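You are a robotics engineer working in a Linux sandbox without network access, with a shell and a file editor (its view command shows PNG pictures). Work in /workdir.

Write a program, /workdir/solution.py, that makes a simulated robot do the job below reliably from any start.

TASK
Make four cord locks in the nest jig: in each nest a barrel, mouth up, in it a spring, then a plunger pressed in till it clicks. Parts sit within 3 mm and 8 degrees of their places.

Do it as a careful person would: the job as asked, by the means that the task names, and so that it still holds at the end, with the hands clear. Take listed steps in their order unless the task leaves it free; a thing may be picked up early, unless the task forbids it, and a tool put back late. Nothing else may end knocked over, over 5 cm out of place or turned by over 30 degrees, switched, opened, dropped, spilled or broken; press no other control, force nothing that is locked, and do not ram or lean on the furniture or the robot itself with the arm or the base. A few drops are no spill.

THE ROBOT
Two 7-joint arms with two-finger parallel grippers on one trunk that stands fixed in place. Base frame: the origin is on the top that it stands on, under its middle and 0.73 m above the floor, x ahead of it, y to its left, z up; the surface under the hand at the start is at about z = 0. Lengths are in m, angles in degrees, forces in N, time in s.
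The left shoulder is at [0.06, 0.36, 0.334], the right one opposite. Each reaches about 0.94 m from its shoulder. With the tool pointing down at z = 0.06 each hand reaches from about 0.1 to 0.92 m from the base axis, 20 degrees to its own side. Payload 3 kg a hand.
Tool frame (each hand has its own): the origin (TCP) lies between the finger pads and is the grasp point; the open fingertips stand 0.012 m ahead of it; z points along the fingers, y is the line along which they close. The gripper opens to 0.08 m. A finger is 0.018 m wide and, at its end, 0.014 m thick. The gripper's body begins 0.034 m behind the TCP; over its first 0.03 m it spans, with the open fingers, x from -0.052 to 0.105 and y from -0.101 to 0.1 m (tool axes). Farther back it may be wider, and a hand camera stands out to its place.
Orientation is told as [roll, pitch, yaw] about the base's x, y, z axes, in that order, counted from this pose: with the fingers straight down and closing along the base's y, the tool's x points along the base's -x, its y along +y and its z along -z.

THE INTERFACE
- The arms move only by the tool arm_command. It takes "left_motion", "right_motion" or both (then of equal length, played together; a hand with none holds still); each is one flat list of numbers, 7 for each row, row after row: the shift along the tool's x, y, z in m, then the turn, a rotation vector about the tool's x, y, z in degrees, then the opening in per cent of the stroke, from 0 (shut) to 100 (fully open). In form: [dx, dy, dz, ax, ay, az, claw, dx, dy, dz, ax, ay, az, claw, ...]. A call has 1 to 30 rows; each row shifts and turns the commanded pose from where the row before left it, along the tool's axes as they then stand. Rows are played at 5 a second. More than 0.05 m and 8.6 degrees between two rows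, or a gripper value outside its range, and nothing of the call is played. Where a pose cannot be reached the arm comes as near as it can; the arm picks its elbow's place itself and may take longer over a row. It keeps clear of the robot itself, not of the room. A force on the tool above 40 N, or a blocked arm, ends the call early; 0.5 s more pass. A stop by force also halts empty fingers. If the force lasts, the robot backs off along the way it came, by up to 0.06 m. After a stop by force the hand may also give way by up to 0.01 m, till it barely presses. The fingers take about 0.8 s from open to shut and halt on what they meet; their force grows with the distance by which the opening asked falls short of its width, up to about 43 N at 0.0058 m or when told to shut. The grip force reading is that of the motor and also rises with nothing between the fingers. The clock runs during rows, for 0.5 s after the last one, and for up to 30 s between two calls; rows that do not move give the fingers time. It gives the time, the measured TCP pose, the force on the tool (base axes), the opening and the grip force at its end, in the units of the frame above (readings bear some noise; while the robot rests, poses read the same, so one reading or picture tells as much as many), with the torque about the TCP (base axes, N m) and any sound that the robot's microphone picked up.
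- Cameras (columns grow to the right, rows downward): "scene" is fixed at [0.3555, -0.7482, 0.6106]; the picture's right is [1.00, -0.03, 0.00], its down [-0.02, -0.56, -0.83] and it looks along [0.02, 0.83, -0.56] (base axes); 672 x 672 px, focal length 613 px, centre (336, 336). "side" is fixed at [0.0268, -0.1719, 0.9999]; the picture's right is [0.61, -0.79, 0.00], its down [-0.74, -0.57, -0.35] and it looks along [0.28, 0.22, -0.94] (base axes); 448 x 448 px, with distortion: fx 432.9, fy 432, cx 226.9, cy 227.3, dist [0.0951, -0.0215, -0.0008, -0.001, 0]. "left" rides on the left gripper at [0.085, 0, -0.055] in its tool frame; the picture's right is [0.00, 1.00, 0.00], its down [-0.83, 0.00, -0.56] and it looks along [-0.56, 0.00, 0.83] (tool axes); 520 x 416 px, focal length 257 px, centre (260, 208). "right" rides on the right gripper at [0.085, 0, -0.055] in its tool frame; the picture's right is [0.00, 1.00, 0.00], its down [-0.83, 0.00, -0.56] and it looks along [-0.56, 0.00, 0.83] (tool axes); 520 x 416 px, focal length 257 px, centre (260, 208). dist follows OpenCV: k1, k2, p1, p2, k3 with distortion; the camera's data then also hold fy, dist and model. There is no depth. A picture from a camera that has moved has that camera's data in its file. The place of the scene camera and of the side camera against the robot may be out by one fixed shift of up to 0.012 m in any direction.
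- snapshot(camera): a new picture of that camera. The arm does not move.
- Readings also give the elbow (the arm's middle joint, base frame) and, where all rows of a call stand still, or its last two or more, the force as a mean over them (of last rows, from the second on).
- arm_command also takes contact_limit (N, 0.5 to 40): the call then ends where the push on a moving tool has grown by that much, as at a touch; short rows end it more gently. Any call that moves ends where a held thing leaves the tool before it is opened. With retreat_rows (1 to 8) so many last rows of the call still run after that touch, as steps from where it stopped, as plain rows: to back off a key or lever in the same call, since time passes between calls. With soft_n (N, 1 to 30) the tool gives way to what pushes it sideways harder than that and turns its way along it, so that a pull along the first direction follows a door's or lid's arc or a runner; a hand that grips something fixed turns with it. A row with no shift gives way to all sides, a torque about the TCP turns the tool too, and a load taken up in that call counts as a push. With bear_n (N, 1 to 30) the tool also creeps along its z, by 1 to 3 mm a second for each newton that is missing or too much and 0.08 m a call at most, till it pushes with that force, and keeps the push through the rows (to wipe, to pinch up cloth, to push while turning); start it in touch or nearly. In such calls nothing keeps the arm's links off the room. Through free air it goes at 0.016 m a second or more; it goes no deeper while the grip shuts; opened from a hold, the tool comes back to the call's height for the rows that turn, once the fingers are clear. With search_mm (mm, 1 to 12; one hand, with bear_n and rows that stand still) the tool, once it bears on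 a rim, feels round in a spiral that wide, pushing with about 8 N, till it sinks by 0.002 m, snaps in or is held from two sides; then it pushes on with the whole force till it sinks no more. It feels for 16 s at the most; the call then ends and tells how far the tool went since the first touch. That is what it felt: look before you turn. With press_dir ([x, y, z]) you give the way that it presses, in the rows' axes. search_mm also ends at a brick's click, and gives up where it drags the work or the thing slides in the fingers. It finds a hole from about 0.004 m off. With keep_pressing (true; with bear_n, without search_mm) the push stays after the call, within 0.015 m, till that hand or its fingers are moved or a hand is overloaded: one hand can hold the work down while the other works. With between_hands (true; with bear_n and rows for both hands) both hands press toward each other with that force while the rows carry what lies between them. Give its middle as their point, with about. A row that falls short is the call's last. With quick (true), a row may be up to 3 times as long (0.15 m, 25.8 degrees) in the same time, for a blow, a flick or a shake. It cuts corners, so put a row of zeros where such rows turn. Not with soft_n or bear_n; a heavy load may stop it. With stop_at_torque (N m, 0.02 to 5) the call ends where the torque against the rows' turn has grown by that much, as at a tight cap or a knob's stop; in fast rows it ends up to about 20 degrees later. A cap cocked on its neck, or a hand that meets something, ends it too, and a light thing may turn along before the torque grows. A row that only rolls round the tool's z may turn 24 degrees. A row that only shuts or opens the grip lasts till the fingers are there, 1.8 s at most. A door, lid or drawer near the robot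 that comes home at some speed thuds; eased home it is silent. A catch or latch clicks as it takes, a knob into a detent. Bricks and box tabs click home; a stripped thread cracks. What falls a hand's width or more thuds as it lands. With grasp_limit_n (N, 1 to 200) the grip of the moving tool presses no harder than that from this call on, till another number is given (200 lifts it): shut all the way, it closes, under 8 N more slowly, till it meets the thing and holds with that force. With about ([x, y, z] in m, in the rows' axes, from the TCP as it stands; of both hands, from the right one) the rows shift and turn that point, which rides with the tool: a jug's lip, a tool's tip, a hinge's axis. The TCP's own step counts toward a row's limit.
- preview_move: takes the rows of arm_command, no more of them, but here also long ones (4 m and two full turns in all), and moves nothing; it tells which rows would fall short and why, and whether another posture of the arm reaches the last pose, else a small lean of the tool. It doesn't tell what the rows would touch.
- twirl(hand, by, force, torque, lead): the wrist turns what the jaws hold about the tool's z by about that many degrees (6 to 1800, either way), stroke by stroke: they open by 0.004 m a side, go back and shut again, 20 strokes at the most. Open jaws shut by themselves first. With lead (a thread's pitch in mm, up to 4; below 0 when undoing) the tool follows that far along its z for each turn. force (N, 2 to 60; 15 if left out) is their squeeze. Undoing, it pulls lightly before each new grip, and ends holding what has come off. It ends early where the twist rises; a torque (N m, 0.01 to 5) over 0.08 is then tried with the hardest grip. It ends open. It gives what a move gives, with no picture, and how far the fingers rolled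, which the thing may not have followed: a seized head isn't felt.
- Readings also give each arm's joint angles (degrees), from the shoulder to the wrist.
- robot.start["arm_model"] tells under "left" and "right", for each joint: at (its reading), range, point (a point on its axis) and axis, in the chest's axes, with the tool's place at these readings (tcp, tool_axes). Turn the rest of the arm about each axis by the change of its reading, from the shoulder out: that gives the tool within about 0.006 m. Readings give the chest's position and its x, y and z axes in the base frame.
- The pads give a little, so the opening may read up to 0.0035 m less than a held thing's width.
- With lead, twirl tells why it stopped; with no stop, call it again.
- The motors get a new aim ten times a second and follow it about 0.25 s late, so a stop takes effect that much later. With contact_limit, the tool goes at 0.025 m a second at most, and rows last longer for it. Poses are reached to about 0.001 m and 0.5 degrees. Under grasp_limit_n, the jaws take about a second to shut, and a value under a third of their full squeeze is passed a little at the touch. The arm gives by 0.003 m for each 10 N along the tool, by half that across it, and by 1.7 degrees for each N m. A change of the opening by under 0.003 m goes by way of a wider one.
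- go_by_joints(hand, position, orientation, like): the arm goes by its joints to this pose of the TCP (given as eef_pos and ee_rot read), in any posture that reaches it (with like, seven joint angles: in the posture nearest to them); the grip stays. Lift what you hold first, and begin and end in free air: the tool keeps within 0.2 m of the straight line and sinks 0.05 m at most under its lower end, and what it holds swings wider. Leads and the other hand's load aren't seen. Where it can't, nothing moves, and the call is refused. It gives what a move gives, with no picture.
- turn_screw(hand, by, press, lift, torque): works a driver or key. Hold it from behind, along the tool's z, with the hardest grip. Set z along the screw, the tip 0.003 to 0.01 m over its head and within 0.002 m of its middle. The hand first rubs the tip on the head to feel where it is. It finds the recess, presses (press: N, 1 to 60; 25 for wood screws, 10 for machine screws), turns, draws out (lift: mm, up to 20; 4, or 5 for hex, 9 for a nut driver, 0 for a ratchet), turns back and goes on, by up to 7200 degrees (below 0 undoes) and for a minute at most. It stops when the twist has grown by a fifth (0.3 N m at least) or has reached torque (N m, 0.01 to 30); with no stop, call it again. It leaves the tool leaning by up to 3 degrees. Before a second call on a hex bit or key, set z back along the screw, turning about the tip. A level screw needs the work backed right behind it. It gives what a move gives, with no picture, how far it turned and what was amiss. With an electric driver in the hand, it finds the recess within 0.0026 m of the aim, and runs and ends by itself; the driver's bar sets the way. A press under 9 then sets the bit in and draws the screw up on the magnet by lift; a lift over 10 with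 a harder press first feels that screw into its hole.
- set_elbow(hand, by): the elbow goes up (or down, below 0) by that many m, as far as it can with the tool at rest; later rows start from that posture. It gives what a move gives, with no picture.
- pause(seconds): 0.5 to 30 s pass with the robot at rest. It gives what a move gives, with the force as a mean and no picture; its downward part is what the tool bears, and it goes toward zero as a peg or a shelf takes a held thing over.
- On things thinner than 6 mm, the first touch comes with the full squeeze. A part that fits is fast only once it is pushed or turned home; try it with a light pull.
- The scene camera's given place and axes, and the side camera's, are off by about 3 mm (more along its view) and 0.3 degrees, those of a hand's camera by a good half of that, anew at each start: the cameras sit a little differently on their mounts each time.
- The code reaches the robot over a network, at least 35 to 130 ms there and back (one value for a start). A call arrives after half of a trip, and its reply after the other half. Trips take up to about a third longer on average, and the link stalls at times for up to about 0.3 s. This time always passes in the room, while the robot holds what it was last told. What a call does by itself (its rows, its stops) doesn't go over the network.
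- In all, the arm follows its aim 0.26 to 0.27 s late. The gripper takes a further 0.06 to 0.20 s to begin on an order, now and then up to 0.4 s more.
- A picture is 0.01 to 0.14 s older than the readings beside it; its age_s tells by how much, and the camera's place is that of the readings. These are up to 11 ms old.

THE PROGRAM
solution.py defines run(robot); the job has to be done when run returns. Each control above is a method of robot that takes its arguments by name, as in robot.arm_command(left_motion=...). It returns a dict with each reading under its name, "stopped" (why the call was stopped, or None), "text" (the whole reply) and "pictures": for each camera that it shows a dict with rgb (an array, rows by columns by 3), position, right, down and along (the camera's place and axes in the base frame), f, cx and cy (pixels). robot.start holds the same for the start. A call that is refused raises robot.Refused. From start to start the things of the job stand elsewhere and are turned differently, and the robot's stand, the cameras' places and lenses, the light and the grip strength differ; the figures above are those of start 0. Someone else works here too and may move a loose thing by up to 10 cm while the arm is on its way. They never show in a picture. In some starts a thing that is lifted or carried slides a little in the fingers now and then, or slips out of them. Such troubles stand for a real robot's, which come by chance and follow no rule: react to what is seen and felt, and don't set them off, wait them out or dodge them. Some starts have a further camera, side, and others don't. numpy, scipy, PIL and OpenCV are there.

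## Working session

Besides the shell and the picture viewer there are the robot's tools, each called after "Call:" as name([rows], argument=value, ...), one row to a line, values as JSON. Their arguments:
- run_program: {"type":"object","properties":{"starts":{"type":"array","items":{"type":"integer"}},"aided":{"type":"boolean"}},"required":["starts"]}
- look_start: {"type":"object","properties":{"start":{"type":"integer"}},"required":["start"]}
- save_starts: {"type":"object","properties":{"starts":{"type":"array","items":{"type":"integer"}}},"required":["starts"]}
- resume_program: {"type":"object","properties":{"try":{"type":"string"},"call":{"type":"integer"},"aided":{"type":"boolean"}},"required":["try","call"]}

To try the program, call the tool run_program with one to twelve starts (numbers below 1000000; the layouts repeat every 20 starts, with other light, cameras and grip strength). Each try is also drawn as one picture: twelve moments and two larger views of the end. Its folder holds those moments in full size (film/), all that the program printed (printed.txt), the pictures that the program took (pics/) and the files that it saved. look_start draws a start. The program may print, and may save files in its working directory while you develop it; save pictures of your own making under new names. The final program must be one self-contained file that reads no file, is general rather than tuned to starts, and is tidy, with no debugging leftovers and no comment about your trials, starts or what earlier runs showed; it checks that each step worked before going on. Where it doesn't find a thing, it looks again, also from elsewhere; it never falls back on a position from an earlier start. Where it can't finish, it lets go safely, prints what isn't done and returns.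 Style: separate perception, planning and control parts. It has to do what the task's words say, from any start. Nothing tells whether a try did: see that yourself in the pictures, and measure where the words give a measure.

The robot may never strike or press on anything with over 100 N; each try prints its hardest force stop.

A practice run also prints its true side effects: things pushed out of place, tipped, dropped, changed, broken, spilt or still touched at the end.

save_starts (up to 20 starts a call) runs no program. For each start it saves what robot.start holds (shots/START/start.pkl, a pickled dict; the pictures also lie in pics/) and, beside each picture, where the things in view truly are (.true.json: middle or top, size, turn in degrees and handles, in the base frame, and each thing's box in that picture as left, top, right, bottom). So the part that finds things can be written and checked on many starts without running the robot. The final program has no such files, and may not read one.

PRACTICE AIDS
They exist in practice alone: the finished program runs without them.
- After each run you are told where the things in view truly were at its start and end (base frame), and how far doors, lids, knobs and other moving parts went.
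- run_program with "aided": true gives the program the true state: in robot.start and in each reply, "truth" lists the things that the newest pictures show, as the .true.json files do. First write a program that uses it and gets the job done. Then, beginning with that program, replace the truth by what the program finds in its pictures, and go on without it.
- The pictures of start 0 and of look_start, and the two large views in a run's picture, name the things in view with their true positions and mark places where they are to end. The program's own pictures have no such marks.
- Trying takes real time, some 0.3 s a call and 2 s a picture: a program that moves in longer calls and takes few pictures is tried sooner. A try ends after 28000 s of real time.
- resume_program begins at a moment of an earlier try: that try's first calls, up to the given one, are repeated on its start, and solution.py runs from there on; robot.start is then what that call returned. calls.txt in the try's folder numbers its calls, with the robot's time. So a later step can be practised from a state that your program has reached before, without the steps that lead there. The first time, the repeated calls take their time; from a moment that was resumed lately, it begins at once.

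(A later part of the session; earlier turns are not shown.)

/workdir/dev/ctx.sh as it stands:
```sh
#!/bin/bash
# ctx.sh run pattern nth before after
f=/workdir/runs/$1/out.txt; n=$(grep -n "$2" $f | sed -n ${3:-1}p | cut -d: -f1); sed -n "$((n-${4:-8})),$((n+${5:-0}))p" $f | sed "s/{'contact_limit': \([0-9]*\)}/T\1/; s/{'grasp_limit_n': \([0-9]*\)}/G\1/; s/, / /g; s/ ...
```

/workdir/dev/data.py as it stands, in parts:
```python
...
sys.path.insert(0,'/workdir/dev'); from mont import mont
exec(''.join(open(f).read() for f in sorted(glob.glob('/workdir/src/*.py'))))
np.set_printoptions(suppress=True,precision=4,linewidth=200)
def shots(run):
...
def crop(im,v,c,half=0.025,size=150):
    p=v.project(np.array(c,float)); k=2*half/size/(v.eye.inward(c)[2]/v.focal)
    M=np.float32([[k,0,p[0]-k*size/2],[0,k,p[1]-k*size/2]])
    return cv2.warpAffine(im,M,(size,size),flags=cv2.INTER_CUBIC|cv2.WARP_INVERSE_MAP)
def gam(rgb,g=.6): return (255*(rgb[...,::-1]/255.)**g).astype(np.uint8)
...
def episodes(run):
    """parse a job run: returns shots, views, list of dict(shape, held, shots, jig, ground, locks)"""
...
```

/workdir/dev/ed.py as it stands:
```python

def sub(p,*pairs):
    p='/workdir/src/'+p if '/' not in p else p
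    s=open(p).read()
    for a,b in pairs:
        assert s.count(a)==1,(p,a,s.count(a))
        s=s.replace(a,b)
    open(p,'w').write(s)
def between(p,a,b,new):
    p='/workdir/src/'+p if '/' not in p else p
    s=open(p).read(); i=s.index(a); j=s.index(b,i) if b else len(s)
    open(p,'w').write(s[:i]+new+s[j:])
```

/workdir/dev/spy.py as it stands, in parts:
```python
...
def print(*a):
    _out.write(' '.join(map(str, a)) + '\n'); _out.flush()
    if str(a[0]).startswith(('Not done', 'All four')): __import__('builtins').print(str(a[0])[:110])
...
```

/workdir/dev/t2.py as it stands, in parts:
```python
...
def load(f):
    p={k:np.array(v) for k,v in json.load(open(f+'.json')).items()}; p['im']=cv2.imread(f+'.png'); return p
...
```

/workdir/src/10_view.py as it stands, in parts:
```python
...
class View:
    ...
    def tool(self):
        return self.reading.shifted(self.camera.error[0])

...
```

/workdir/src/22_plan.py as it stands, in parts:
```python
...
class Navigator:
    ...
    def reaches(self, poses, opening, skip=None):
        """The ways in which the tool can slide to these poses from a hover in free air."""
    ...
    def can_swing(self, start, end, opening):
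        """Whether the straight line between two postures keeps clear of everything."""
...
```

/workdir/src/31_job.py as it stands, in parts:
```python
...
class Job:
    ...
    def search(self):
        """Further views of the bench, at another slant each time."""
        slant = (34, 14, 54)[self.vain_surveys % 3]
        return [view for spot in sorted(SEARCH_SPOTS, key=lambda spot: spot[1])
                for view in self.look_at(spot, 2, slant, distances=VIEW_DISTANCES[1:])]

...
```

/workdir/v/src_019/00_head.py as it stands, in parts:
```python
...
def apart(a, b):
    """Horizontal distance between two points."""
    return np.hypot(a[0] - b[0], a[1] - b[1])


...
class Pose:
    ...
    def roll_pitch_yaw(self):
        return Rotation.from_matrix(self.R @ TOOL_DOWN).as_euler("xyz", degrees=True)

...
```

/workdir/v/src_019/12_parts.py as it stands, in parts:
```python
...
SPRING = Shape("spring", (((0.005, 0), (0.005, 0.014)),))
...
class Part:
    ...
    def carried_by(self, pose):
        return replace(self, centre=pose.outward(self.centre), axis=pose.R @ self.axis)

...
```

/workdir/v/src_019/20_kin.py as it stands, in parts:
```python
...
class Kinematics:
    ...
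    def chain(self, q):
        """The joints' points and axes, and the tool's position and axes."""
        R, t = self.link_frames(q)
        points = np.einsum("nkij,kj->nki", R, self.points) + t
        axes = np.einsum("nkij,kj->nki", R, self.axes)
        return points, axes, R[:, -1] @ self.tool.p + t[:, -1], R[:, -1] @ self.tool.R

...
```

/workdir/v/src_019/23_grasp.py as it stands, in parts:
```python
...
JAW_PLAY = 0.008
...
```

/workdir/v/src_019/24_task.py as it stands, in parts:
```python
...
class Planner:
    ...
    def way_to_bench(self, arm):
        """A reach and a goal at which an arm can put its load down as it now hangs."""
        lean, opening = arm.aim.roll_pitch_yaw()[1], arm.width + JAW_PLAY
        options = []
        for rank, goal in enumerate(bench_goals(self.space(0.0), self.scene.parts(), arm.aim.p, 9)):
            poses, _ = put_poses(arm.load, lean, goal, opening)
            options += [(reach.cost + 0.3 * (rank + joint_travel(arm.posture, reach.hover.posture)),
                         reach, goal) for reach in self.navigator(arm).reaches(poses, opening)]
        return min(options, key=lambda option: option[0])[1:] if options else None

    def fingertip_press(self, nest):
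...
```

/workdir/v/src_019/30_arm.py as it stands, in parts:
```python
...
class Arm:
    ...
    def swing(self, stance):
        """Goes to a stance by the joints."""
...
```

```bash
cd /workdir; dev/ctx.sh 021_start225 "has slid" 1 14 9 190; cat dev/t70.py; cd dev; python3 t70.py 021_start215 021_start216 021_start225 021_start237 021_start238 020_start208 020_start210
```

```text
relocate 1 [0.4 0.2 0. ] 1.69
relocate 3 [0.2 0.1 0. ] 1.78
 . 456 t685 l 7 x [27.9 -0.1 62.1] T5 -> [313.6 379.9 23.0] [-0.1 -24.1 179.8] F [-0.6 0.2 0.0] w 25.1 
 . 457 t686 l 1 x [ 0.6 0.3 -0.3] -> [314.6 379.8 22.8] [-0.1 -24.1 179.8] F [0.0 -0.7 0.3] w 25.1 
 . 458 t687 l 1 x [0. 0. 0.] G30 -> [314.5 379.6 23.8] [-0.1 -24.1 179.8] F [0.5 -0.2 1.7] w 16.2 
HELD plunger [0.00521 0.0 0.01331] [-0.4083 -0.0016 -0.9128]
 . 459 t689 l 6 x [-28.5 -0.2 -61.8] -> [314.7 379.1 91.6] [0.0 -24.2 179.8] F [0.0 0.0 -0.7] w 16.2 
 . 460 t691 l J [-6 0 6 0 -1 0 1] -> [306.1 116.3 91.9] [0.0 -23.9 120.0] F [-0.6 0.5 -0.2] w 16.1 
 . 461 shot 145 left
 count None [0.306 0.117] load
 . 462 t692 l 3 x [12.6 0. 28.5] -> [306.2 117.0 60.8] [0.0 -23.9 120.1] F [0.1 -0.2 -0.7] w 16.1 
 . 463 t693 l 1 x [ 0.5 -0.1 0.6] -> [306.2 117.1 59.9] [0.0 -23.9 120.1] F [0.6 0.2 -0.7] w 16.1 
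 . 464 shot 146 left
sag plunger 3.8
Setback: the plunger has slid in the fingers.
 . 465 t694 l 3 x [-13.1 0.1 -29.1] -> [306.3 116.8 92.1] [0.0 -23.9 120.1] F [0.3 0.3 -0.4] w 16.1 
 . 466 t698 l J [0 0 0 0 0 0 0] -> [403.0 220.3 349.7] [1.0 -21.3 -173.0] F [0.4 0.0 0.1] w 16.1 
 . 467 t700 l J [0 0 0 0 0 0 0] -> [462.5 381.5 350.2] [0.0 -23.9 -104.9] F [-0.8 -0.6 0.1] w 16.0 
 . 468 t701 l J [ 2 0 -2 0 0 1 0] -> [464.2 380.6 95.8] [0.1 -24.4 -105.2] F [-0.3 0.4 -0.5] w 0.0 ['heard: thud thud' 'stopped (left hand): the held thing left the tool; the commanded pose 
EMPTY
 . 469 t703 l 1 x [0. 0. 0.] -> [464.1 380.6 95.7] [0.1 -24.4 -105.2] F [0.4 -0.4 0.3] w 7.9 
Setback: a plunger is missing.
 . 470 t706 l J [-1 0 1 0 0 0 0] -> [420.1 520.6 359.8] [-0.1 -0.1 0.2] F [-0.2 -1.0 -0.7] w 7.9 
 . 471 t707 r 1 x [0. 0. 0.] -> [420.4 -520.1 360.2] [-0.1 0.0 -0.1] F [-0.4 0.0 0.3] w 40.3 
from data import *
for run in sys.argv[1:]:
    S,V,eps=episodes(run); L=open(f'/workdir/runs/{run}/out.txt').read().split('\n'); k=0
    for l in L:
        if m:=re.match(r'   \. \d+ shot (\d+)',l): k=int(m[1])
        if l.startswith('sag'): sg=l
        if 'did not close' in l:
            c=V[k].tool.p; near=lambda ks:sorted({(round(apart(t[1],c)*1e3),t[2].get('tilt')) for j in ks for t in true_parts(S[j]['truth']) if t[0] is BARREL})[:2]
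            print(run[-3:],k,'not close: before',near([k]),'after',near(range(k+1,k+19)))
        if 'has slid' in l or 'not go in' in l:
            e=[e for e in eps if k in e['shots']][0]; p=e['held'].carried_by(V[k].tool); T=true_parts(S[k]['truth'])
            me=min((t for t in T if t[0] is p.shape),key=lambda t:np.linalg.norm(t[1]-p.centre)); b=min((t for t in T if t[0] is BARREL and t is not me),key=lambda t:apart(t[1],p.centre),default=me)
            print(run[-3:],k,l[13:],sg,'true(tool axes)',((me[1]-p.centre)@V[k].tool.R*1e3).round(1),'tilt',me[2].get('tilt'),'vs barrel',((me[1]-b[1])[:2]*1e3).round(1),'lean',V[k].tool.roll_pitch_yaw().round()[1])
215 46 not close: before [(51, 0), (224, 0)] after [(42, 0), (224, 0)]
216 75 spring has slid in the fingers. sag spring 2.8 true(tool axes) [ 1.1  0.2 -0.1] tilt 1 vs barrel [-2. -1.] lean 15.0
216 86 plunger has slid in the fingers. sag plunger 2.5 true(tool axes) [2.1 0.1 0.3] tilt 0 vs barrel [-2. -3.] lean 15.0
225 146 plunger has slid in the fingers. sag plunger 3.8 true(tool axes) [-0.6 -1.1  2. ] tilt 5 vs barrel [1. 1.] lean -24.0
237 128 plunger has slid in the fingers. sag plunger -3.3 true(tool axes) [-2.8  0.4 -0.2] tilt 1 vs barrel [-1.  3.] lean 0.0
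237 133 plunger has slid in the fingers. sag plunger -4.0 true(tool axes) [-2.5  0.1 -1. ] tilt 0 vs barrel [-1.  3.] lean 0.0
237 144 plunger has slid in the fingers. sag plunger 2.3 true(tool axes) [ 1.2  0.1 -0.5] tilt 0 vs barrel [1. 3.] lean -10.0
238 69 spring has slid in the fingers. sag spring 3.3 true(tool axes) [ 1.6 -0.6  1.6] tilt 0 vs barrel [-1. -2.] lean 44.0
210 85 not close: before [(74, 0), (75, 0)] after [(74, 0), (75, 0)]
210 116 plunger has slid in the fingers. sag plunger 3.3 true(tool axes) [ 0.9 -0.1 -0.4] tilt 0 vs barrel [0. 0.] lean -0.0
210 127 plunger has slid in the fingers. sag plunger 3.3 true(tool axes) [ 0.9 -0.1 -0.6] tilt 0 vs barrel [1. 0.] lean 15.0
```

```bash
cd /workdir; cat > dev/t95.py <<'E'
"""carries: highest z, number of calls, and slips"""
import re,glob,sys,collections,numpy as np
rows=[]
for f in sorted(sum((glob.glob(f'/workdir/runs/{p}_*/out.txt') for p in sys.argv[1:]),[])):
    held=None
    for l in open(f):
        if l.startswith('HELD'): held=[f.split('/')[-2],l.split()[1],[],[]]
        elif held and (m:=re.search(r' t(\d+) . (J|\d+ x).*?-> \[([-\d.]+), ([-\d.]+), ([-\d.]+)\]',l)): held[2].append(float(m[5])); held[3].append((int(m[1]),m[2]))
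        elif held and l.startswith(('RELEASE','EMPTY')): rows.append(held+[l[0]=='E']); held=None
print(len(rows),'carries; high',collections.Counter((r[0][-3:]) for r in rows if max(r[2])>160))
print('slips',[(r[0][-3:],r[1][0],[round(z) for z in r[2]]) for r in rows if r[4]])
E
python3 dev/t95.py 015 016 020 021
```

```text
594 carries; high Counter({'120': 3, '204': 3, '216': 3, '123': 2, '116': 2, '134': 2, '150': 2, '209': 2, '214': 2, '225': 2, '102': 1, '104': 1, '117': 1, '130': 1, '132': 1, '133': 1, '122': 1, '125': 1, '127': 1, '200': 1, '202': 1, '207': 1, '212': 1, '217': 1, '237': 1})
slips [('127', 'p', [91, 92]), ('134', 'b', [92, 92, 42, 43, 89]), ('137', 'b', [93, 92, 45]), ('208', 'b', [92]), ('215', 'b', [93, 92]), ('216', 'p', [91, 93]), ('225', 'p', [92, 92, 25]), ('225', 'p', [92, 92, 61, 60, 92, 350, 350, 96])]
```

```bash
cd /workdir; python3 - <<'E'
import sys; sys.path.insert(0,'dev')
from ed import *
sub('24_task.py',('''        """A reach and a goal at which an arm can put its load down as it now hangs."""
        lean, opening = arm.aim.roll_pitch_yaw()[1], arm.width + JAW_PLAY
        options = []
''','''        """A reach and a goal at which an arm can put its load down as it now hangs, best in one swing."""
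        lean, opening = arm.aim.roll_pitch_yaw()[1], arm.width + JAW_PLAY
        navigator, options = self.navigator(arm), []
'''),('''for reach in self.navigator(arm).reaches(poses, opening)]
        return min(options, key=lambda option: option[0])[1:] if options else None
''','''for reach in navigator.reaches(poses, opening)]
        ways = [option[1:] for option in sorted(options, key=lambda option: option[0])[:30]]
        direct = (way for way in ways if navigator.can_swing(arm.stance, way[0].hover, arm.width))
        return next(itertools.chain(direct, ways), None)
'''))
E
cat > dev/t96.py <<'E'
"""final true state of aided runs: worst offset from the nests (mm) and tilt"""
import pickle,glob,sys,numpy as np
for d in sorted(sum((glob.glob(f'/workdir/runs/{p}_*') for p in sys.argv[1:]),[])):
    T=[]
    with open(d+'/shots.pkl','rb') as f:
        try:
            while 1: T.append(pickle.load(f)['truth'])
        except EOFError: pass
    T=sum(T[-3:],[]); 
    if len(sys.argv)==2 and d.endswith('11'): print([t for t in T if 'jig' in t['name'] or 'spring' in t['name']][:5])
    j=[t for t in T if 'jig' in t['name']][0]; N=np.array([[j['middle'][0],j['middle'][1]+.045*(k-1.5)] for k in range(4)])
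    s=d[-3:]
    for n in ('big ball barrel','short steel spring','big plunger'):
        U={tuple(t['middle']):t for t in T if t['name']==n}.values()
        s+=' | %d off %.1f z %s tilt %s'%(len(U),max([np.linalg.norm(N-t['middle'][:2],axis=1).min()*1e3 for t in U],default=0),sorted({round(t['middle'][2]*1e3) for t in U}),sorted({t.get('tilt',0) for t in U})[-2:])
    print(s)
E
python3 dev/t96.py 020; python3 dev/t96.py 021
```

```text
Traceback (most recent call last):
  File "/workdir/dev/t96.py", line 11, in <module>
    j=[t for t in T if 'jig' in t['name']][0]; N=np.array([[j['middle'][0],j['middle'][1]+.045*(k-1.5)] for k in range(4)])
      ~~~~~~~~~~~~~~~~~~~~~~~~~~~~~~~~~~~~^^^
IndexError: list index out of range
Traceback (most recent call last):
  File "/workdir/dev/t96.py", line 11, in <module>
    j=[t for t in T if 'jig' in t['name']][0]; N=np.array([[j['middle'][0],j['middle'][1]+.045*(k-1.5)] for k in range(4)])
      ~~~~~~~~~~~~~~~~~~~~~~~~~~~~~~~~~~~~^^^
IndexError: list index out of range
```

```bash
cd /workdir; python3 - <<'E'
s=open('dev/t96.py').read()
s=s.replace("j=[t for t in T if 'jig' in t['name']][0]; N=np.array([[j['middle'][0],j['middle'][1]+.045*(k-1.5)] for k in range(4)])",
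"J=[l for l in open(d+'/out.txt') if l.startswith('JIG')]\n    if not J: continue\n    j=np.round(np.array(eval(J[0][4:])[0][:2])/.005)*.005; N=np.array([[j[0],j[1]+.045*(k-1.5)] for k in range(4)])")
open('dev/t96.py','w').write(s)
E
python3 dev/t96.py 020; python3 dev/t96.py 021
```

```text
Traceback (most recent call last):
  File "/workdir/dev/t96.py", line 16, in <module>
    U={tuple(t['middle']):t for t in T if t['name']==n}.values()
             ~^^^^^^^^^^
KeyError: 'middle'
Traceback (most recent call last):
  File "/workdir/dev/t96.py", line 16, in <module>
    U={tuple(t['middle']):t for t in T if t['name']==n}.values()
             ~^^^^^^^^^^
KeyError: 'middle'
```

```bash
cd /workdir; sed -n 37,49p dev/data.py; python3 -c "
import json,glob
print(json.load(open(glob.glob('shots/11/pics/*scene.true.json')[0]))[:1] if 0 else open(glob.glob('shots/11/**/*scene*true.json',recursive=True)[0]).read()[:700])"
```

```text
def true_parts(T):
    out=[]
    for t in T:
        n=t['name']; c=np.array(t['centre'],float)
        if 'ball barrel' in n: out.append((BARREL,c,t))
        elif 'big plunger' in n: out.append((PLUNGER,c,t))
        elif n=='short steel spring': out.append((SPRING,c+[0,0,.0036],t))
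        elif n=='short steel spring coils': out.append((SPRING,c-[0,0,.0035],t))
        elif 'black thumb nut' in n: out.append((THUMB_NUT,c,t))
    res=[]
    for o in out:
        if not any(o[0] is r[0] and np.linalg.norm(o[1]-r[1])<.009 for r in res): res.append(o)
    return res
{"time_s": 0.0, "things": [{"name": "big ball barrel", "centre": [0.24, -0.06, 0.012], "size": [0.026, 0.025, 0.023], "yaw": 9.0, "tilt": 0, "foot_top_z": [0.0, 0.023], "box": [276, 375, 296, 395]}, {"name": "big ball barrel", "centre": [0.149, -0.063, 0.012], "size": [0.026, 0.025, 0.023], "yaw": 143.0, "tilt": 0, "foot_top_z": [0.0, 0.023], "box": [208, 371, 227, 392]}, {"name": "big ball barrel", "centre": [0.214, 0.006, 0.012], "size": [0.026, 0.025, 0.023], "yaw": 11.0, "tilt": 0, "foot_top_z": [0.0, 0.023], "box": [265, 340, 284, 360]}, {"name": "big ball barrel", "centre": [0.235, 0.217, 0.016], "size": [0.026, 0.025, 0.023], "yaw": -115.0, "tilt": 0, "foot_top_z": [0.004, 0.027], "bo
```

```bash
cd /workdir; sed -i "s/'middle'/'centre'/g; /d.endswith('11')/d" dev/t96.py; python3 dev/t96.py 020 021; python3 -c "
import json,glob
j=json.load(open(glob.glob('shots/11/**/*scene*true.json',recursive=True)[0])); print(j.keys()); print([(t['name'],t['centre'],t.get('tilt')) for t in j['things'] if 'spring' in t['name']])"
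```

```text
200 | 4 off 0.5 z [20] tilt [0] | 3 off 1.1 z [14] tilt [0] | 4 off 0.5 z [33] tilt [0]
201 | 4 off 1.1 z [20] tilt [0] | 0 off 0.0 z [] tilt [] | 4 off 1.1 z [33] tilt [0]
202 | 4 off 0.5 z [20] tilt [0] | 2 off 1.1 z [14] tilt [0] | 4 off 0.5 z [33] tilt [0]
204 | 4 off 1.1 z [20] tilt [0] | 2 off 1.8 z [14] tilt [0] | 4 off 1.1 z [33] tilt [0]
206 | 4 off 1.1 z [20] tilt [0] | 3 off 1.1 z [14] tilt [0] | 4 off 1.1 z [33] tilt [0]
207 | 4 off 0.5 z [20] tilt [0] | 1 off 1.8 z [14] tilt [0] | 4 off 0.5 z [33] tilt [0]
208 | 4 off 1.1 z [20] tilt [0] | 3 off 1.8 z [14] tilt [0] | 4 off 1.1 z [33] tilt [0]
209 | 4 off 0.5 z [20] tilt [0] | 4 off 1.1 z [14] tilt [0] | 4 off 0.5 z [33] tilt [0]
210 | 4 off 0.5 z [20] tilt [0] | 3 off 1.5 z [14] tilt [0] | 4 off 0.5 z [33] tilt [0]
211 | 4 off 1.1 z [20] tilt [0] | 4 off 2.1 z [14, 20] tilt [0, 180] | 4 off 1.1 z [33] tilt [0]
212 | 4 off 0.5 z [20] tilt [0] | 4 off 1.5 z [14] tilt [0] | 4 off 0.5 z [33] tilt [0]
213 | 4 off 1.1 z [20] tilt [0] | 3 off 1.1 z [14] tilt [0] | 4 off 1.1 z [33] tilt [0]
214 | 4 off 1.1 z [20] tilt [0] | 2 off 1.1 z [14] tilt [0] | 4 off 1.1 z [33] tilt [0]
215 | 4 off 1.1 z [20] tilt [0] | 4 off 1.8 z [14] tilt [0] | 4 off 1.1 z [33] tilt [0]
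216 | 4 off 1.1 z [20] tilt [0] | 4 off 1.8 z [14] tilt [0] | 4 off 1.1 z [33] tilt [0]
217 | 4 off 304.6 z [12, 20] tilt [0] | 4 off 64.7 z [3, 14] tilt [0] | 4 off 238.6 z [10, 33] tilt [0]
218 | 4 off 1.5 z [20] tilt [0] | 2 off 1.8 z [14] tilt [0] | 4 off 1.5 z [33] tilt [0]
219 | 4 off 1.1 z [20] tilt [0] | 2 off 1.8 z [14] tilt [0] | 4 off 1.1 z [33] tilt [0]
223 | 4 off 1.1 z [20] tilt [0] | 3 off 1.1 z [14] tilt [0] | 4 off 1.1 z [33] tilt [0]
225 | 4 off 1.1 z [20] tilt [0] | 2 off 1.5 z [14] tilt [0] | 4 off 1.1 z [33] tilt [0]
237 | 4 off 1.1 z [20] tilt [0] | 0 off 0.0 z [] tilt [] | 4 off 1.1 z [33] tilt [0]
238 | 4 off 1.1 z [20] tilt [0] | 1 off 0.5 z [14] tilt [0] | 4 off 1.1 z [33] tilt [0]
dict_keys(['time_s', 'things'])
[('short steel spring coils', [0.363, -0.083, 0.01], None), ('spring and plunger holder', [0.33, -0.195, 0.006], 0), ('short steel spring coils', [0.354, -0.278, 0.01], None)]
```

```bash
cd /workdir/dev; cat > t97.py <<'E'
from data import *
S,V,eps=episodes('020_start211'); rows=[]
for e in eps:
    if e['held'].shape is not SPRING: continue
    k0=e['shots'][0]; ims=[]
    T=[t for t in S[k0-1]['truth'] if t['name']=='short steel spring']; t=min(T,key=lambda t:apart(t['centre'],V[k0-1].tool.p)); print(k0,t)
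    c=np.r_[t['centre'][:2],.007]
    for k in range(k0-3,k0): ims.append(crop(gam(V[k].picture['rgb']),V[k],c,.014,300))
    for k in e['shots'][:2]: ims.append(crop(gam(V[k].picture['rgb']),V[k],e['held'].carried_by(V[k].tool).centre,.014,300))
    rows.append(np.hstack(ims))
cv2.imwrite('../v/a.png',np.vstack(rows))
E
python3 t97.py
```

```text
62 {'name': 'short steel spring', 'centre': [0.363, -0.083, 0.003], 'size': [0.01, 0.01, 0.007], 'yaw': -154.0, 'tilt': 0, 'foot_top_z': [0.0, 0.007]}
68 {'name': 'short steel spring', 'centre': [0.354, -0.278, 0.003], 'size': [0.01, 0.01, 0.007], 'yaw': -28.0, 'tilt': 0, 'foot_top_z': [0.0, 0.007]}
74 {'name': 'short steel spring', 'centre': [0.229, -0.155, 0.003], 'size': [0.01, 0.01, 0.007], 'yaw': -36.0, 'tilt': 0, 'foot_top_z': [0.0, 0.007]}
80 {'name': 'short steel spring', 'centre': [0.291, 0.136, 0.01], 'size': [0.01, 0.01, 0.007], 'yaw': 134.0, 'tilt': 180, 'foot_top_z': [0.007, 0.014]}
```

View /workdir/v/a.png

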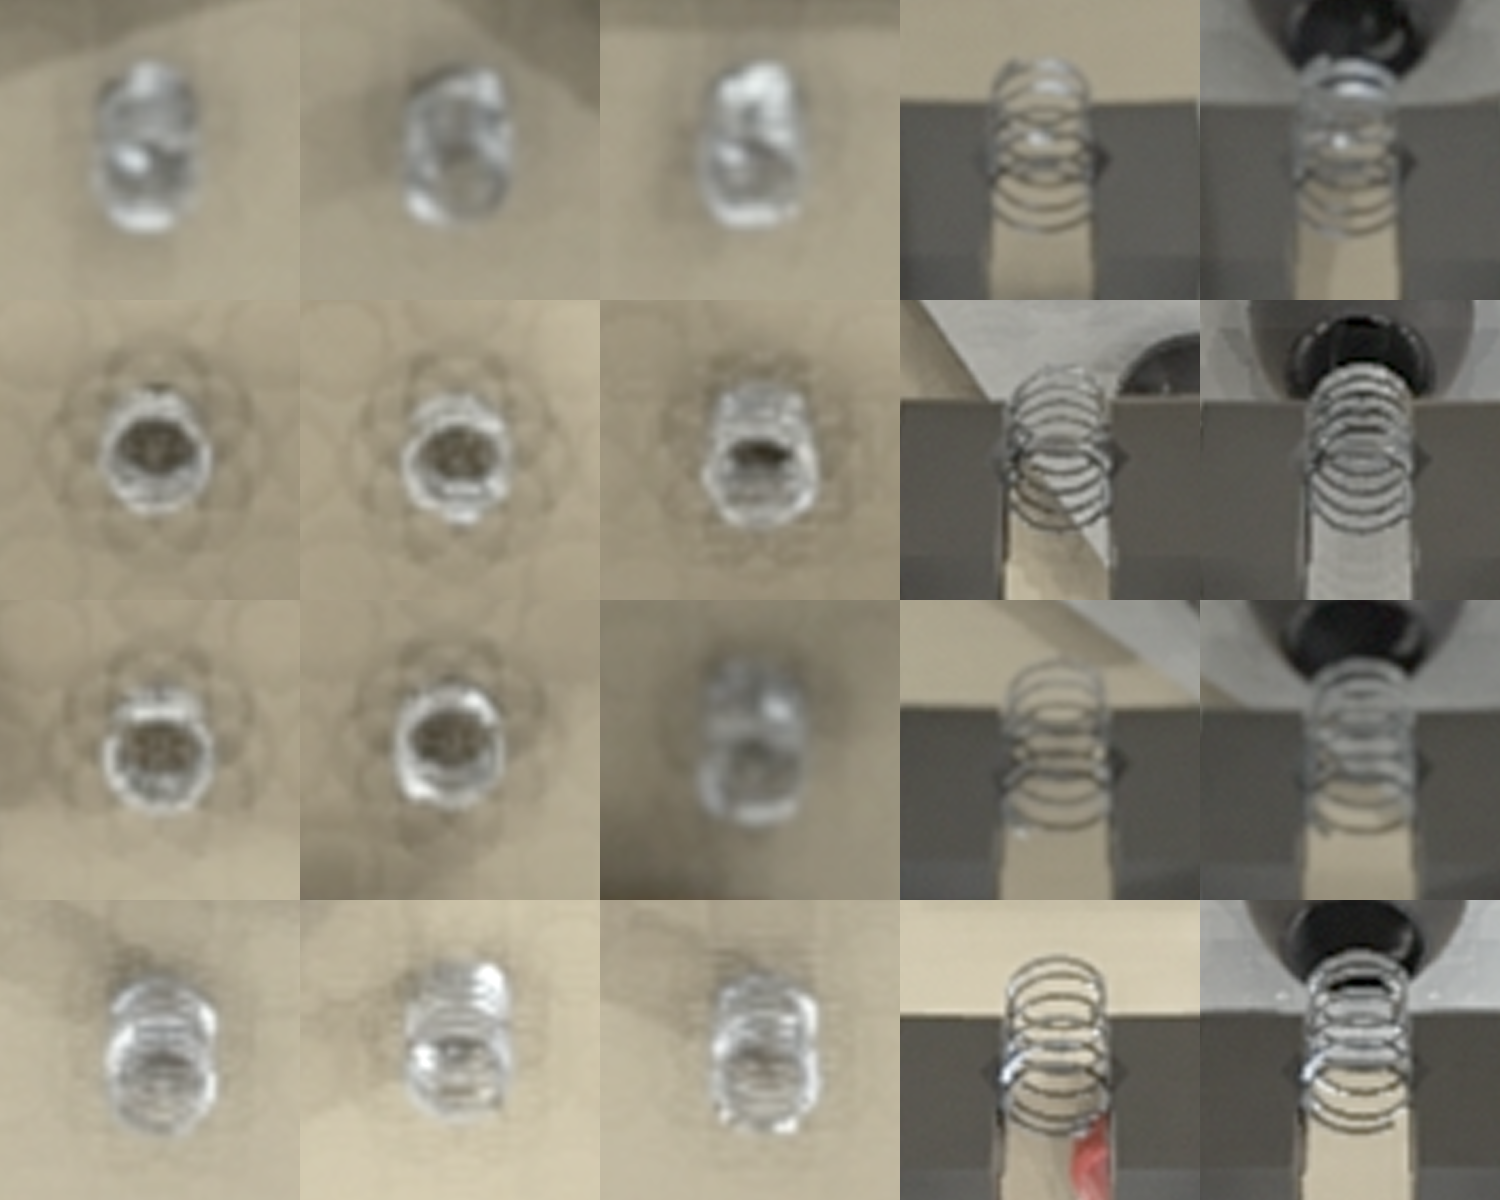

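```bash
cd /workdir; cat > dev/t98.py <<'E'
"""what happens at the grip: rise of the tool, force, width"""
import re,glob,sys,numpy as np
R={}
for f in sorted(sum((glob.glob(f'/workdir/runs/{p}_*/out.txt') for p in sys.argv[1:]),[])):
    for l in open(f):
        if m:=re.search(r" t(\d+) .*?-> \[[-\d.]+, [-\d.]+, ([-\d.]+)\] \[[-\d.]+, ([-\d.]+).*?F \[[-\d.]+, [-\d.]+, ([-\d.]+)\] w ([\d.]+)",l):
            t,z,lean,F,w=map(float,m.groups())
            if (g:=re.search(r"grasp_limit_n': ([\d.]+)",l)) and w>3: R.setdefault(g[1],[]).append((z-z0,F,w,lean,z0,t-t0))
            z0,t0=z,t
for g,r in R.items():
    r=np.array(r); print(g,len(r),'dt',r[:,5].mean().round(2)); 
    for i,n in enumerate(('rise','F','w')): print('  ',n,np.percentile(r[:,i],[0,1,10,50,90,99,100]).round(1))
    print('  ',r[np.argsort(-r[:,0])[:5],:5].round(1).tolist())
E
python3 dev/t98.py 015 016 020 021
```

```text
20 187 dt 1.41
   rise [-1.1 -0.6 -0.1  0.   0.1  1.1  1.1]
   F [-1.2 -0.9 -0.6  0.1  0.7  1.7  3.2]
   w [24.1 24.2 24.4 24.9 25.3 25.6 25.8]
   [[1.1, 3.2, 25.2, -0.1, 20.2], [1.1, 0.5, 25.1, -0.2, 19.9], [1.1, 0.1, 24.5, -15.0, 18.4], [0.9, 0.2, 25.0, 27.9, 19.8], [0.8, 0.3, 25.7, -28.9, 20.4]]
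9 192 dt 1.56
   rise [-0.4 -0.3 -0.1  0.   0.2  0.9  1.2]
   F [-1.1 -1.  -0.6  0.1  0.7  1.2  2.7]
   w [8.6 8.6 8.9 9.2 9.5 9.7 9.8]
   [[1.2, 2.7, 8.6, -0.2, 18.9], [1.0, 0.3, 8.9, 0.2, 19.1], [0.9, -0.2, 9.0, 0.0, 18.5], [0.9, -0.2, 8.9, -15.0, 18.8], [0.5, -0.3, 8.8, 15.2, 19.0]]
30 215 dt 1.23
   rise [-1.  -0.3 -0.1  0.   0.2  1.1  1.2]
   F [-1.4 -1.2 -0.6  0.1  0.8  1.7  1.9]
   w [15.8 15.9 16.  16.3 16.5 16.8 17. ]
   [[1.2, 0.7, 17.0, -14.9, 21.6], [1.2, 0.8, 16.6, 0.0, 22.3], [1.1, 0.0, 16.6, -15.0, 21.7], [1.1, -0.1, 16.2, 0.0, 23.1], [1.0, 1.2, 16.5, -0.1, 22.3]]
```

```bash
cd /workdir; cat > dev/lint.py <<'E'
import ast,glob,re,collections
src=''.join(open(f).read() for f in sorted(glob.glob('/workdir/src/*.py'))); T=ast.parse(src)
words=collections.Counter(re.findall(r'[A-Za-z_]\w*',re.sub(r'""".*?"""|#[^\n]*','',src,flags=re.S)))
defs=set()
for n in ast.walk(T):
    if isinstance(n,(ast.FunctionDef,ast.ClassDef)): defs.add(n.name)
    if isinstance(n,ast.Name) and isinstance(n.ctx,ast.Store): defs.add(n.id)
    if isinstance(n,ast.Attribute) and isinstance(n.ctx,ast.Store): defs.add(n.attr)
    if isinstance(n,ast.alias): defs.add((n.asname or n.name))
print('once:',[d for d in defs if words[d]==1])
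for n in ast.walk(T):
    if isinstance(n,ast.FunctionDef):
        loads={x.id for x in ast.walk(n) if isinstance(x,ast.Name) and isinstance(x.ctx,ast.Load)}
        st={x.id for x in ast.walk(n) if isinstance(x,ast.Name) and isinstance(x.ctx,ast.Store)}|{a.arg for a in n.args.args}
        if u:=st-loads-{'_','self'}: print('unused in',n.name,u)
attrs={x.attr for x in ast.walk(T) if isinstance(x,ast.Attribute) and isinstance(x.ctx,ast.Load)}
for n in ast.walk(T):
    if isinstance(n,ast.ClassDef):
        for b in n.body:
            nm=b.target.id if isinstance(b,ast.AnnAssign) else b.name if isinstance(b,ast.FunctionDef) else None
            if nm and nm not in attrs and nm[:2]!='__': print('unused attr',n.name,nm)
L=[len(l) for l in src.split('\n')]; print(len(L),'lines; >100:',sum(x>100 for x in L),'>105:',sum(x>105 for x in L),'>110:',sum(x>110 for x in L),max(L))
E
python3 dev/lint.py; cat src/*.py | awk 'length>106{print NR": "$0}' | cut -c1-130
```

```text
once: ['FINGER_HALF_WIDTH']
unused attr Transfer held
2114 lines; >100: 53 >105: 14 >110: 3 112
812:     tops = cv2.dilate(tops, np.ones((15, 37)), anchor=(18, 14)) * (distance_to(heights > 0) * CELL < 0.005)
1301:             (Pose(np.r_[s.pose.p[:2] + share * (middle.pose.p - s.pose.p)[:2], max(z, s.pose.p[2])], s.pose.R),
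1548:         return Navigator(arm.kinematics, other.kinematics, self.space(trim), self.scene.parts(), arm.mishaps)
1626:         return min(((arm, reach) for arm in self.arms for reach in self.navigator(arm).reaches(poses, 0.0)),
1895:             if count not in (None, min(stage, UNPRESSED)) and (stage or barrel_is_upright(views, nest, ground)):
2041:         """Does the next thing: all barrels, then all springs, then the plungers. False if none is left."""
2045:         for stage, nest in sorted((stage, nest) for nest, stage in enumerate(self.stages) if stage < FINISHED):
```

```bash
cd /workdir; grep -n "\.held" dev/mess.py dev/spy.py dev/data.py | head -3; awk 'length>100{print substr(FILENAME,5,2)":"FNR":"$0}' src/*.py
```

```text
10:235:    showing = [view for view in views if sample(view.unobstructed, view.project(around)).mean() > 0.7]
11:35:    steel = median_of_views([v.look_up(np.clip(v.hue[..., 0] / 0.15, 0, 1), grid) for v in views], 2)
11:37:    pits = np.clip(cv2.morphologyEx(light, cv2.MORPH_CLOSE, disc(0.018 / cell)) - light, 0, 0.3) / 0.3
11:70:    slopes = ndimage.gaussian_filter1d(np.nan_to_num(profiles), 0.5 * view.pixel_size(centre) / step,
12:98:SLANTED_AXES = [direction(tilt, heading) for tilt in (30, 60, 135) for heading in range(20, 360, 45)]
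12:136:        self.in_nest = sample(view.stencil([nest + NEST_RADIUS * RING for nest in nests]), self.pixels)
12:173:        """The share of each pixel that each of a part's faces covers, with its centre in the middle."""
12:203:        scores = cv2.dilate(correlate(zip(self.edges, drawn_edges(covers))), disc(0.0015 / self.pixel))
12:229:        """Shifts a part, by about reach at most, to where it matches best and rests on the ground."""
13:21:                flats[name] = np.array([[*xy, z] for xy in cv2.boxPoints(box) for z in (0, FLAT_TOP)])
13:43:        heaped = np.where(self.heights == np.float32(NEST_FLOOR), np.float32(BARREL_TOP), self.heights)
13:84:            if len(showing) < 2 or any(np.linalg.norm(spot - p.centre) < p.shape.radius for p in others):
13:123:    tops = cv2.dilate(tops, np.ones((15, 37)), anchor=(18, 14)) * (distance_to(heights > 0) * CELL < 0.005)
14:42:    rest = matcher.refine(rest, rest.shape is SPRING) if rest.tilt == 90 else matcher.place(rest, 0.002)
14:95:    """How far a held part seems to have slid toward the fingertips, seen against several backgrounds."""
14:104:        terms = [(np.clip(2 * lines / usual - 1, -1, 0.7) * patch.usable, np.max(patch.covers(part), 0))]
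20:64:        centres = np.array([self.points[joint] + mirror * offset for _, joint, offset, _ in LINK_BALLS])
21:71:    LEVELS = np.float32([TRAY_FLOOR, NEST_FLOOR, FLAT_TOP, JIG_TOP, *np.arange(0.025, TALLEST, 0.01)])
21:87:        return np.min([clutter, self.wall - points[..., 0], *(b.gaps(points) for b in self.body)], 0)
22:5:# Where a slide toward a pose may begin: the height, how far back along a leaning tool, and the cost.
22:64:        return sum(np.exp(-np.sum((pose.p - bad.p) ** 2) / 0.03 ** 2 - 2 * np.sum((pose.R - bad.R) ** 2))
22:84:        gaps[~low] = np.minimum(gaps[~low], ball_gaps(points[~low], self.parked_balls, self.parked_radii))
22:120:        p, R = np.reshape([a.p for a in poses], (-1, 3)), np.reshape([a.R for a in poses], (-1, 3, 3))
22:171:            (Pose(np.r_[s.pose.p[:2] + share * (middle.pose.p - s.pose.p)[:2], max(z, s.pose.p[2])], s.pose.R),
22:217:    """The cheapest viewpoints, count at most, whose bearings differ from each other's and the taken."""
22:224:            angle_between(bearing(reach.pose.outward(HAND_CAMERA.p)), bearing(eye)) > 55 for eye in eyes)]
22:227:        chosen.append(min(options, key=lambda r: r.cost + 0.3 * joint_travel(r.hover.posture, posture)))
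23:31:        return 2 * max(4 - sum(angle_between(along, direction(90, h)) < 30 for h in self.headings), 0)
23:63:    """How the jaws meet a part: at which height of its axis, how wide, and at which yaws of the tool.
23:65:    sense tells which way the part's tilt changes with the tool's lean; it is 0 if it can't be turned.
23:77:    """A pinch with the tool's lean, its place on the pads, and how far it is raised off the axis."""
23:127:    grips = [Grip(*values) for choice in choices for values in itertools.product(*choice, [depth], lifts)]
23:139:    """The tool's poses at which a held part can be let go onto a goal, and how far it then falls."""
23:160:        puts = [replace(put, cost=put.cost + goal.awkwardness(held.carried_by(put.pose))) for put in puts]
23:165:                    for pick in picks(grip) for put in puts), key=lambda plan: plan.cost, default=None)
24:18:        return Navigator(arm.kinematics, other.kinematics, self.space(trim), self.scene.parts(), arm.mishaps)
24:28:            return part.quality * 0.85 ** sum(apart(part.centre, spot) < 0.015 for spot in trouble_spots)
24:30:        return max((part for part in self.scene.loose if part.shape is shape), key=promise, default=None)
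24:37:        """The stances of a way to an end: directly, or else back along the trail and by the park."""
24:50:        options = [(arm, self.navigator(arm).viewpoints(spot, arm.posture, count, slant, eyes, distances))
24:55:        """Finds the headings along which a hand can lean far enough over a goal to stand a part up."""
24:81:        """A reach and a goal at which an arm can put its load down as it now hangs, best in one swing."""
24:96:        return min(((arm, reach) for arm in self.arms for reach in self.navigator(arm).reaches(poses, 0.0)),
30:50:        self.reading = Pose.from_reading(reply[f"{self.side}_eef_pos"], reply[f"{self.side}_ee_rot"])
30:73:        if load and (self.width < 1.1 * load.shape.radius or "left the tool" in (reply["stopped"] or "")):
31:115:            if count not in (None, min(stage, UNPRESSED)) and (stage or barrel_is_upright(views, nest, ground)):
31:157:        own = [view] * bool(seen.convincing) + [other for other in views if other.camera is arm.camera]
31:200:        """Lines the load up over its nest, and checks both; gives the way that is left, and the sag."""
31:220:        if touched and not arm.heard_click and arm.pose.p[2] - reach.pose.p[2] > 0.003 + max(slid, 0):
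31:227:        self.confirm(arm, goal.nest, self.stages[goal.nest] + 1 + (shape is PLUNGER and arm.heard_click))
31:252:            arm, plan = self.planner.transfer(part, nest) or self.no_way(f"take the {part.shape.name}")
31:261:        """Does the next thing: all barrels, then all springs, then the plungers. False if none is left."""
31:265:        for stage, nest in sorted((stage, nest) for nest, stage in enumerate(self.stages) if stage < FINISHED):
```

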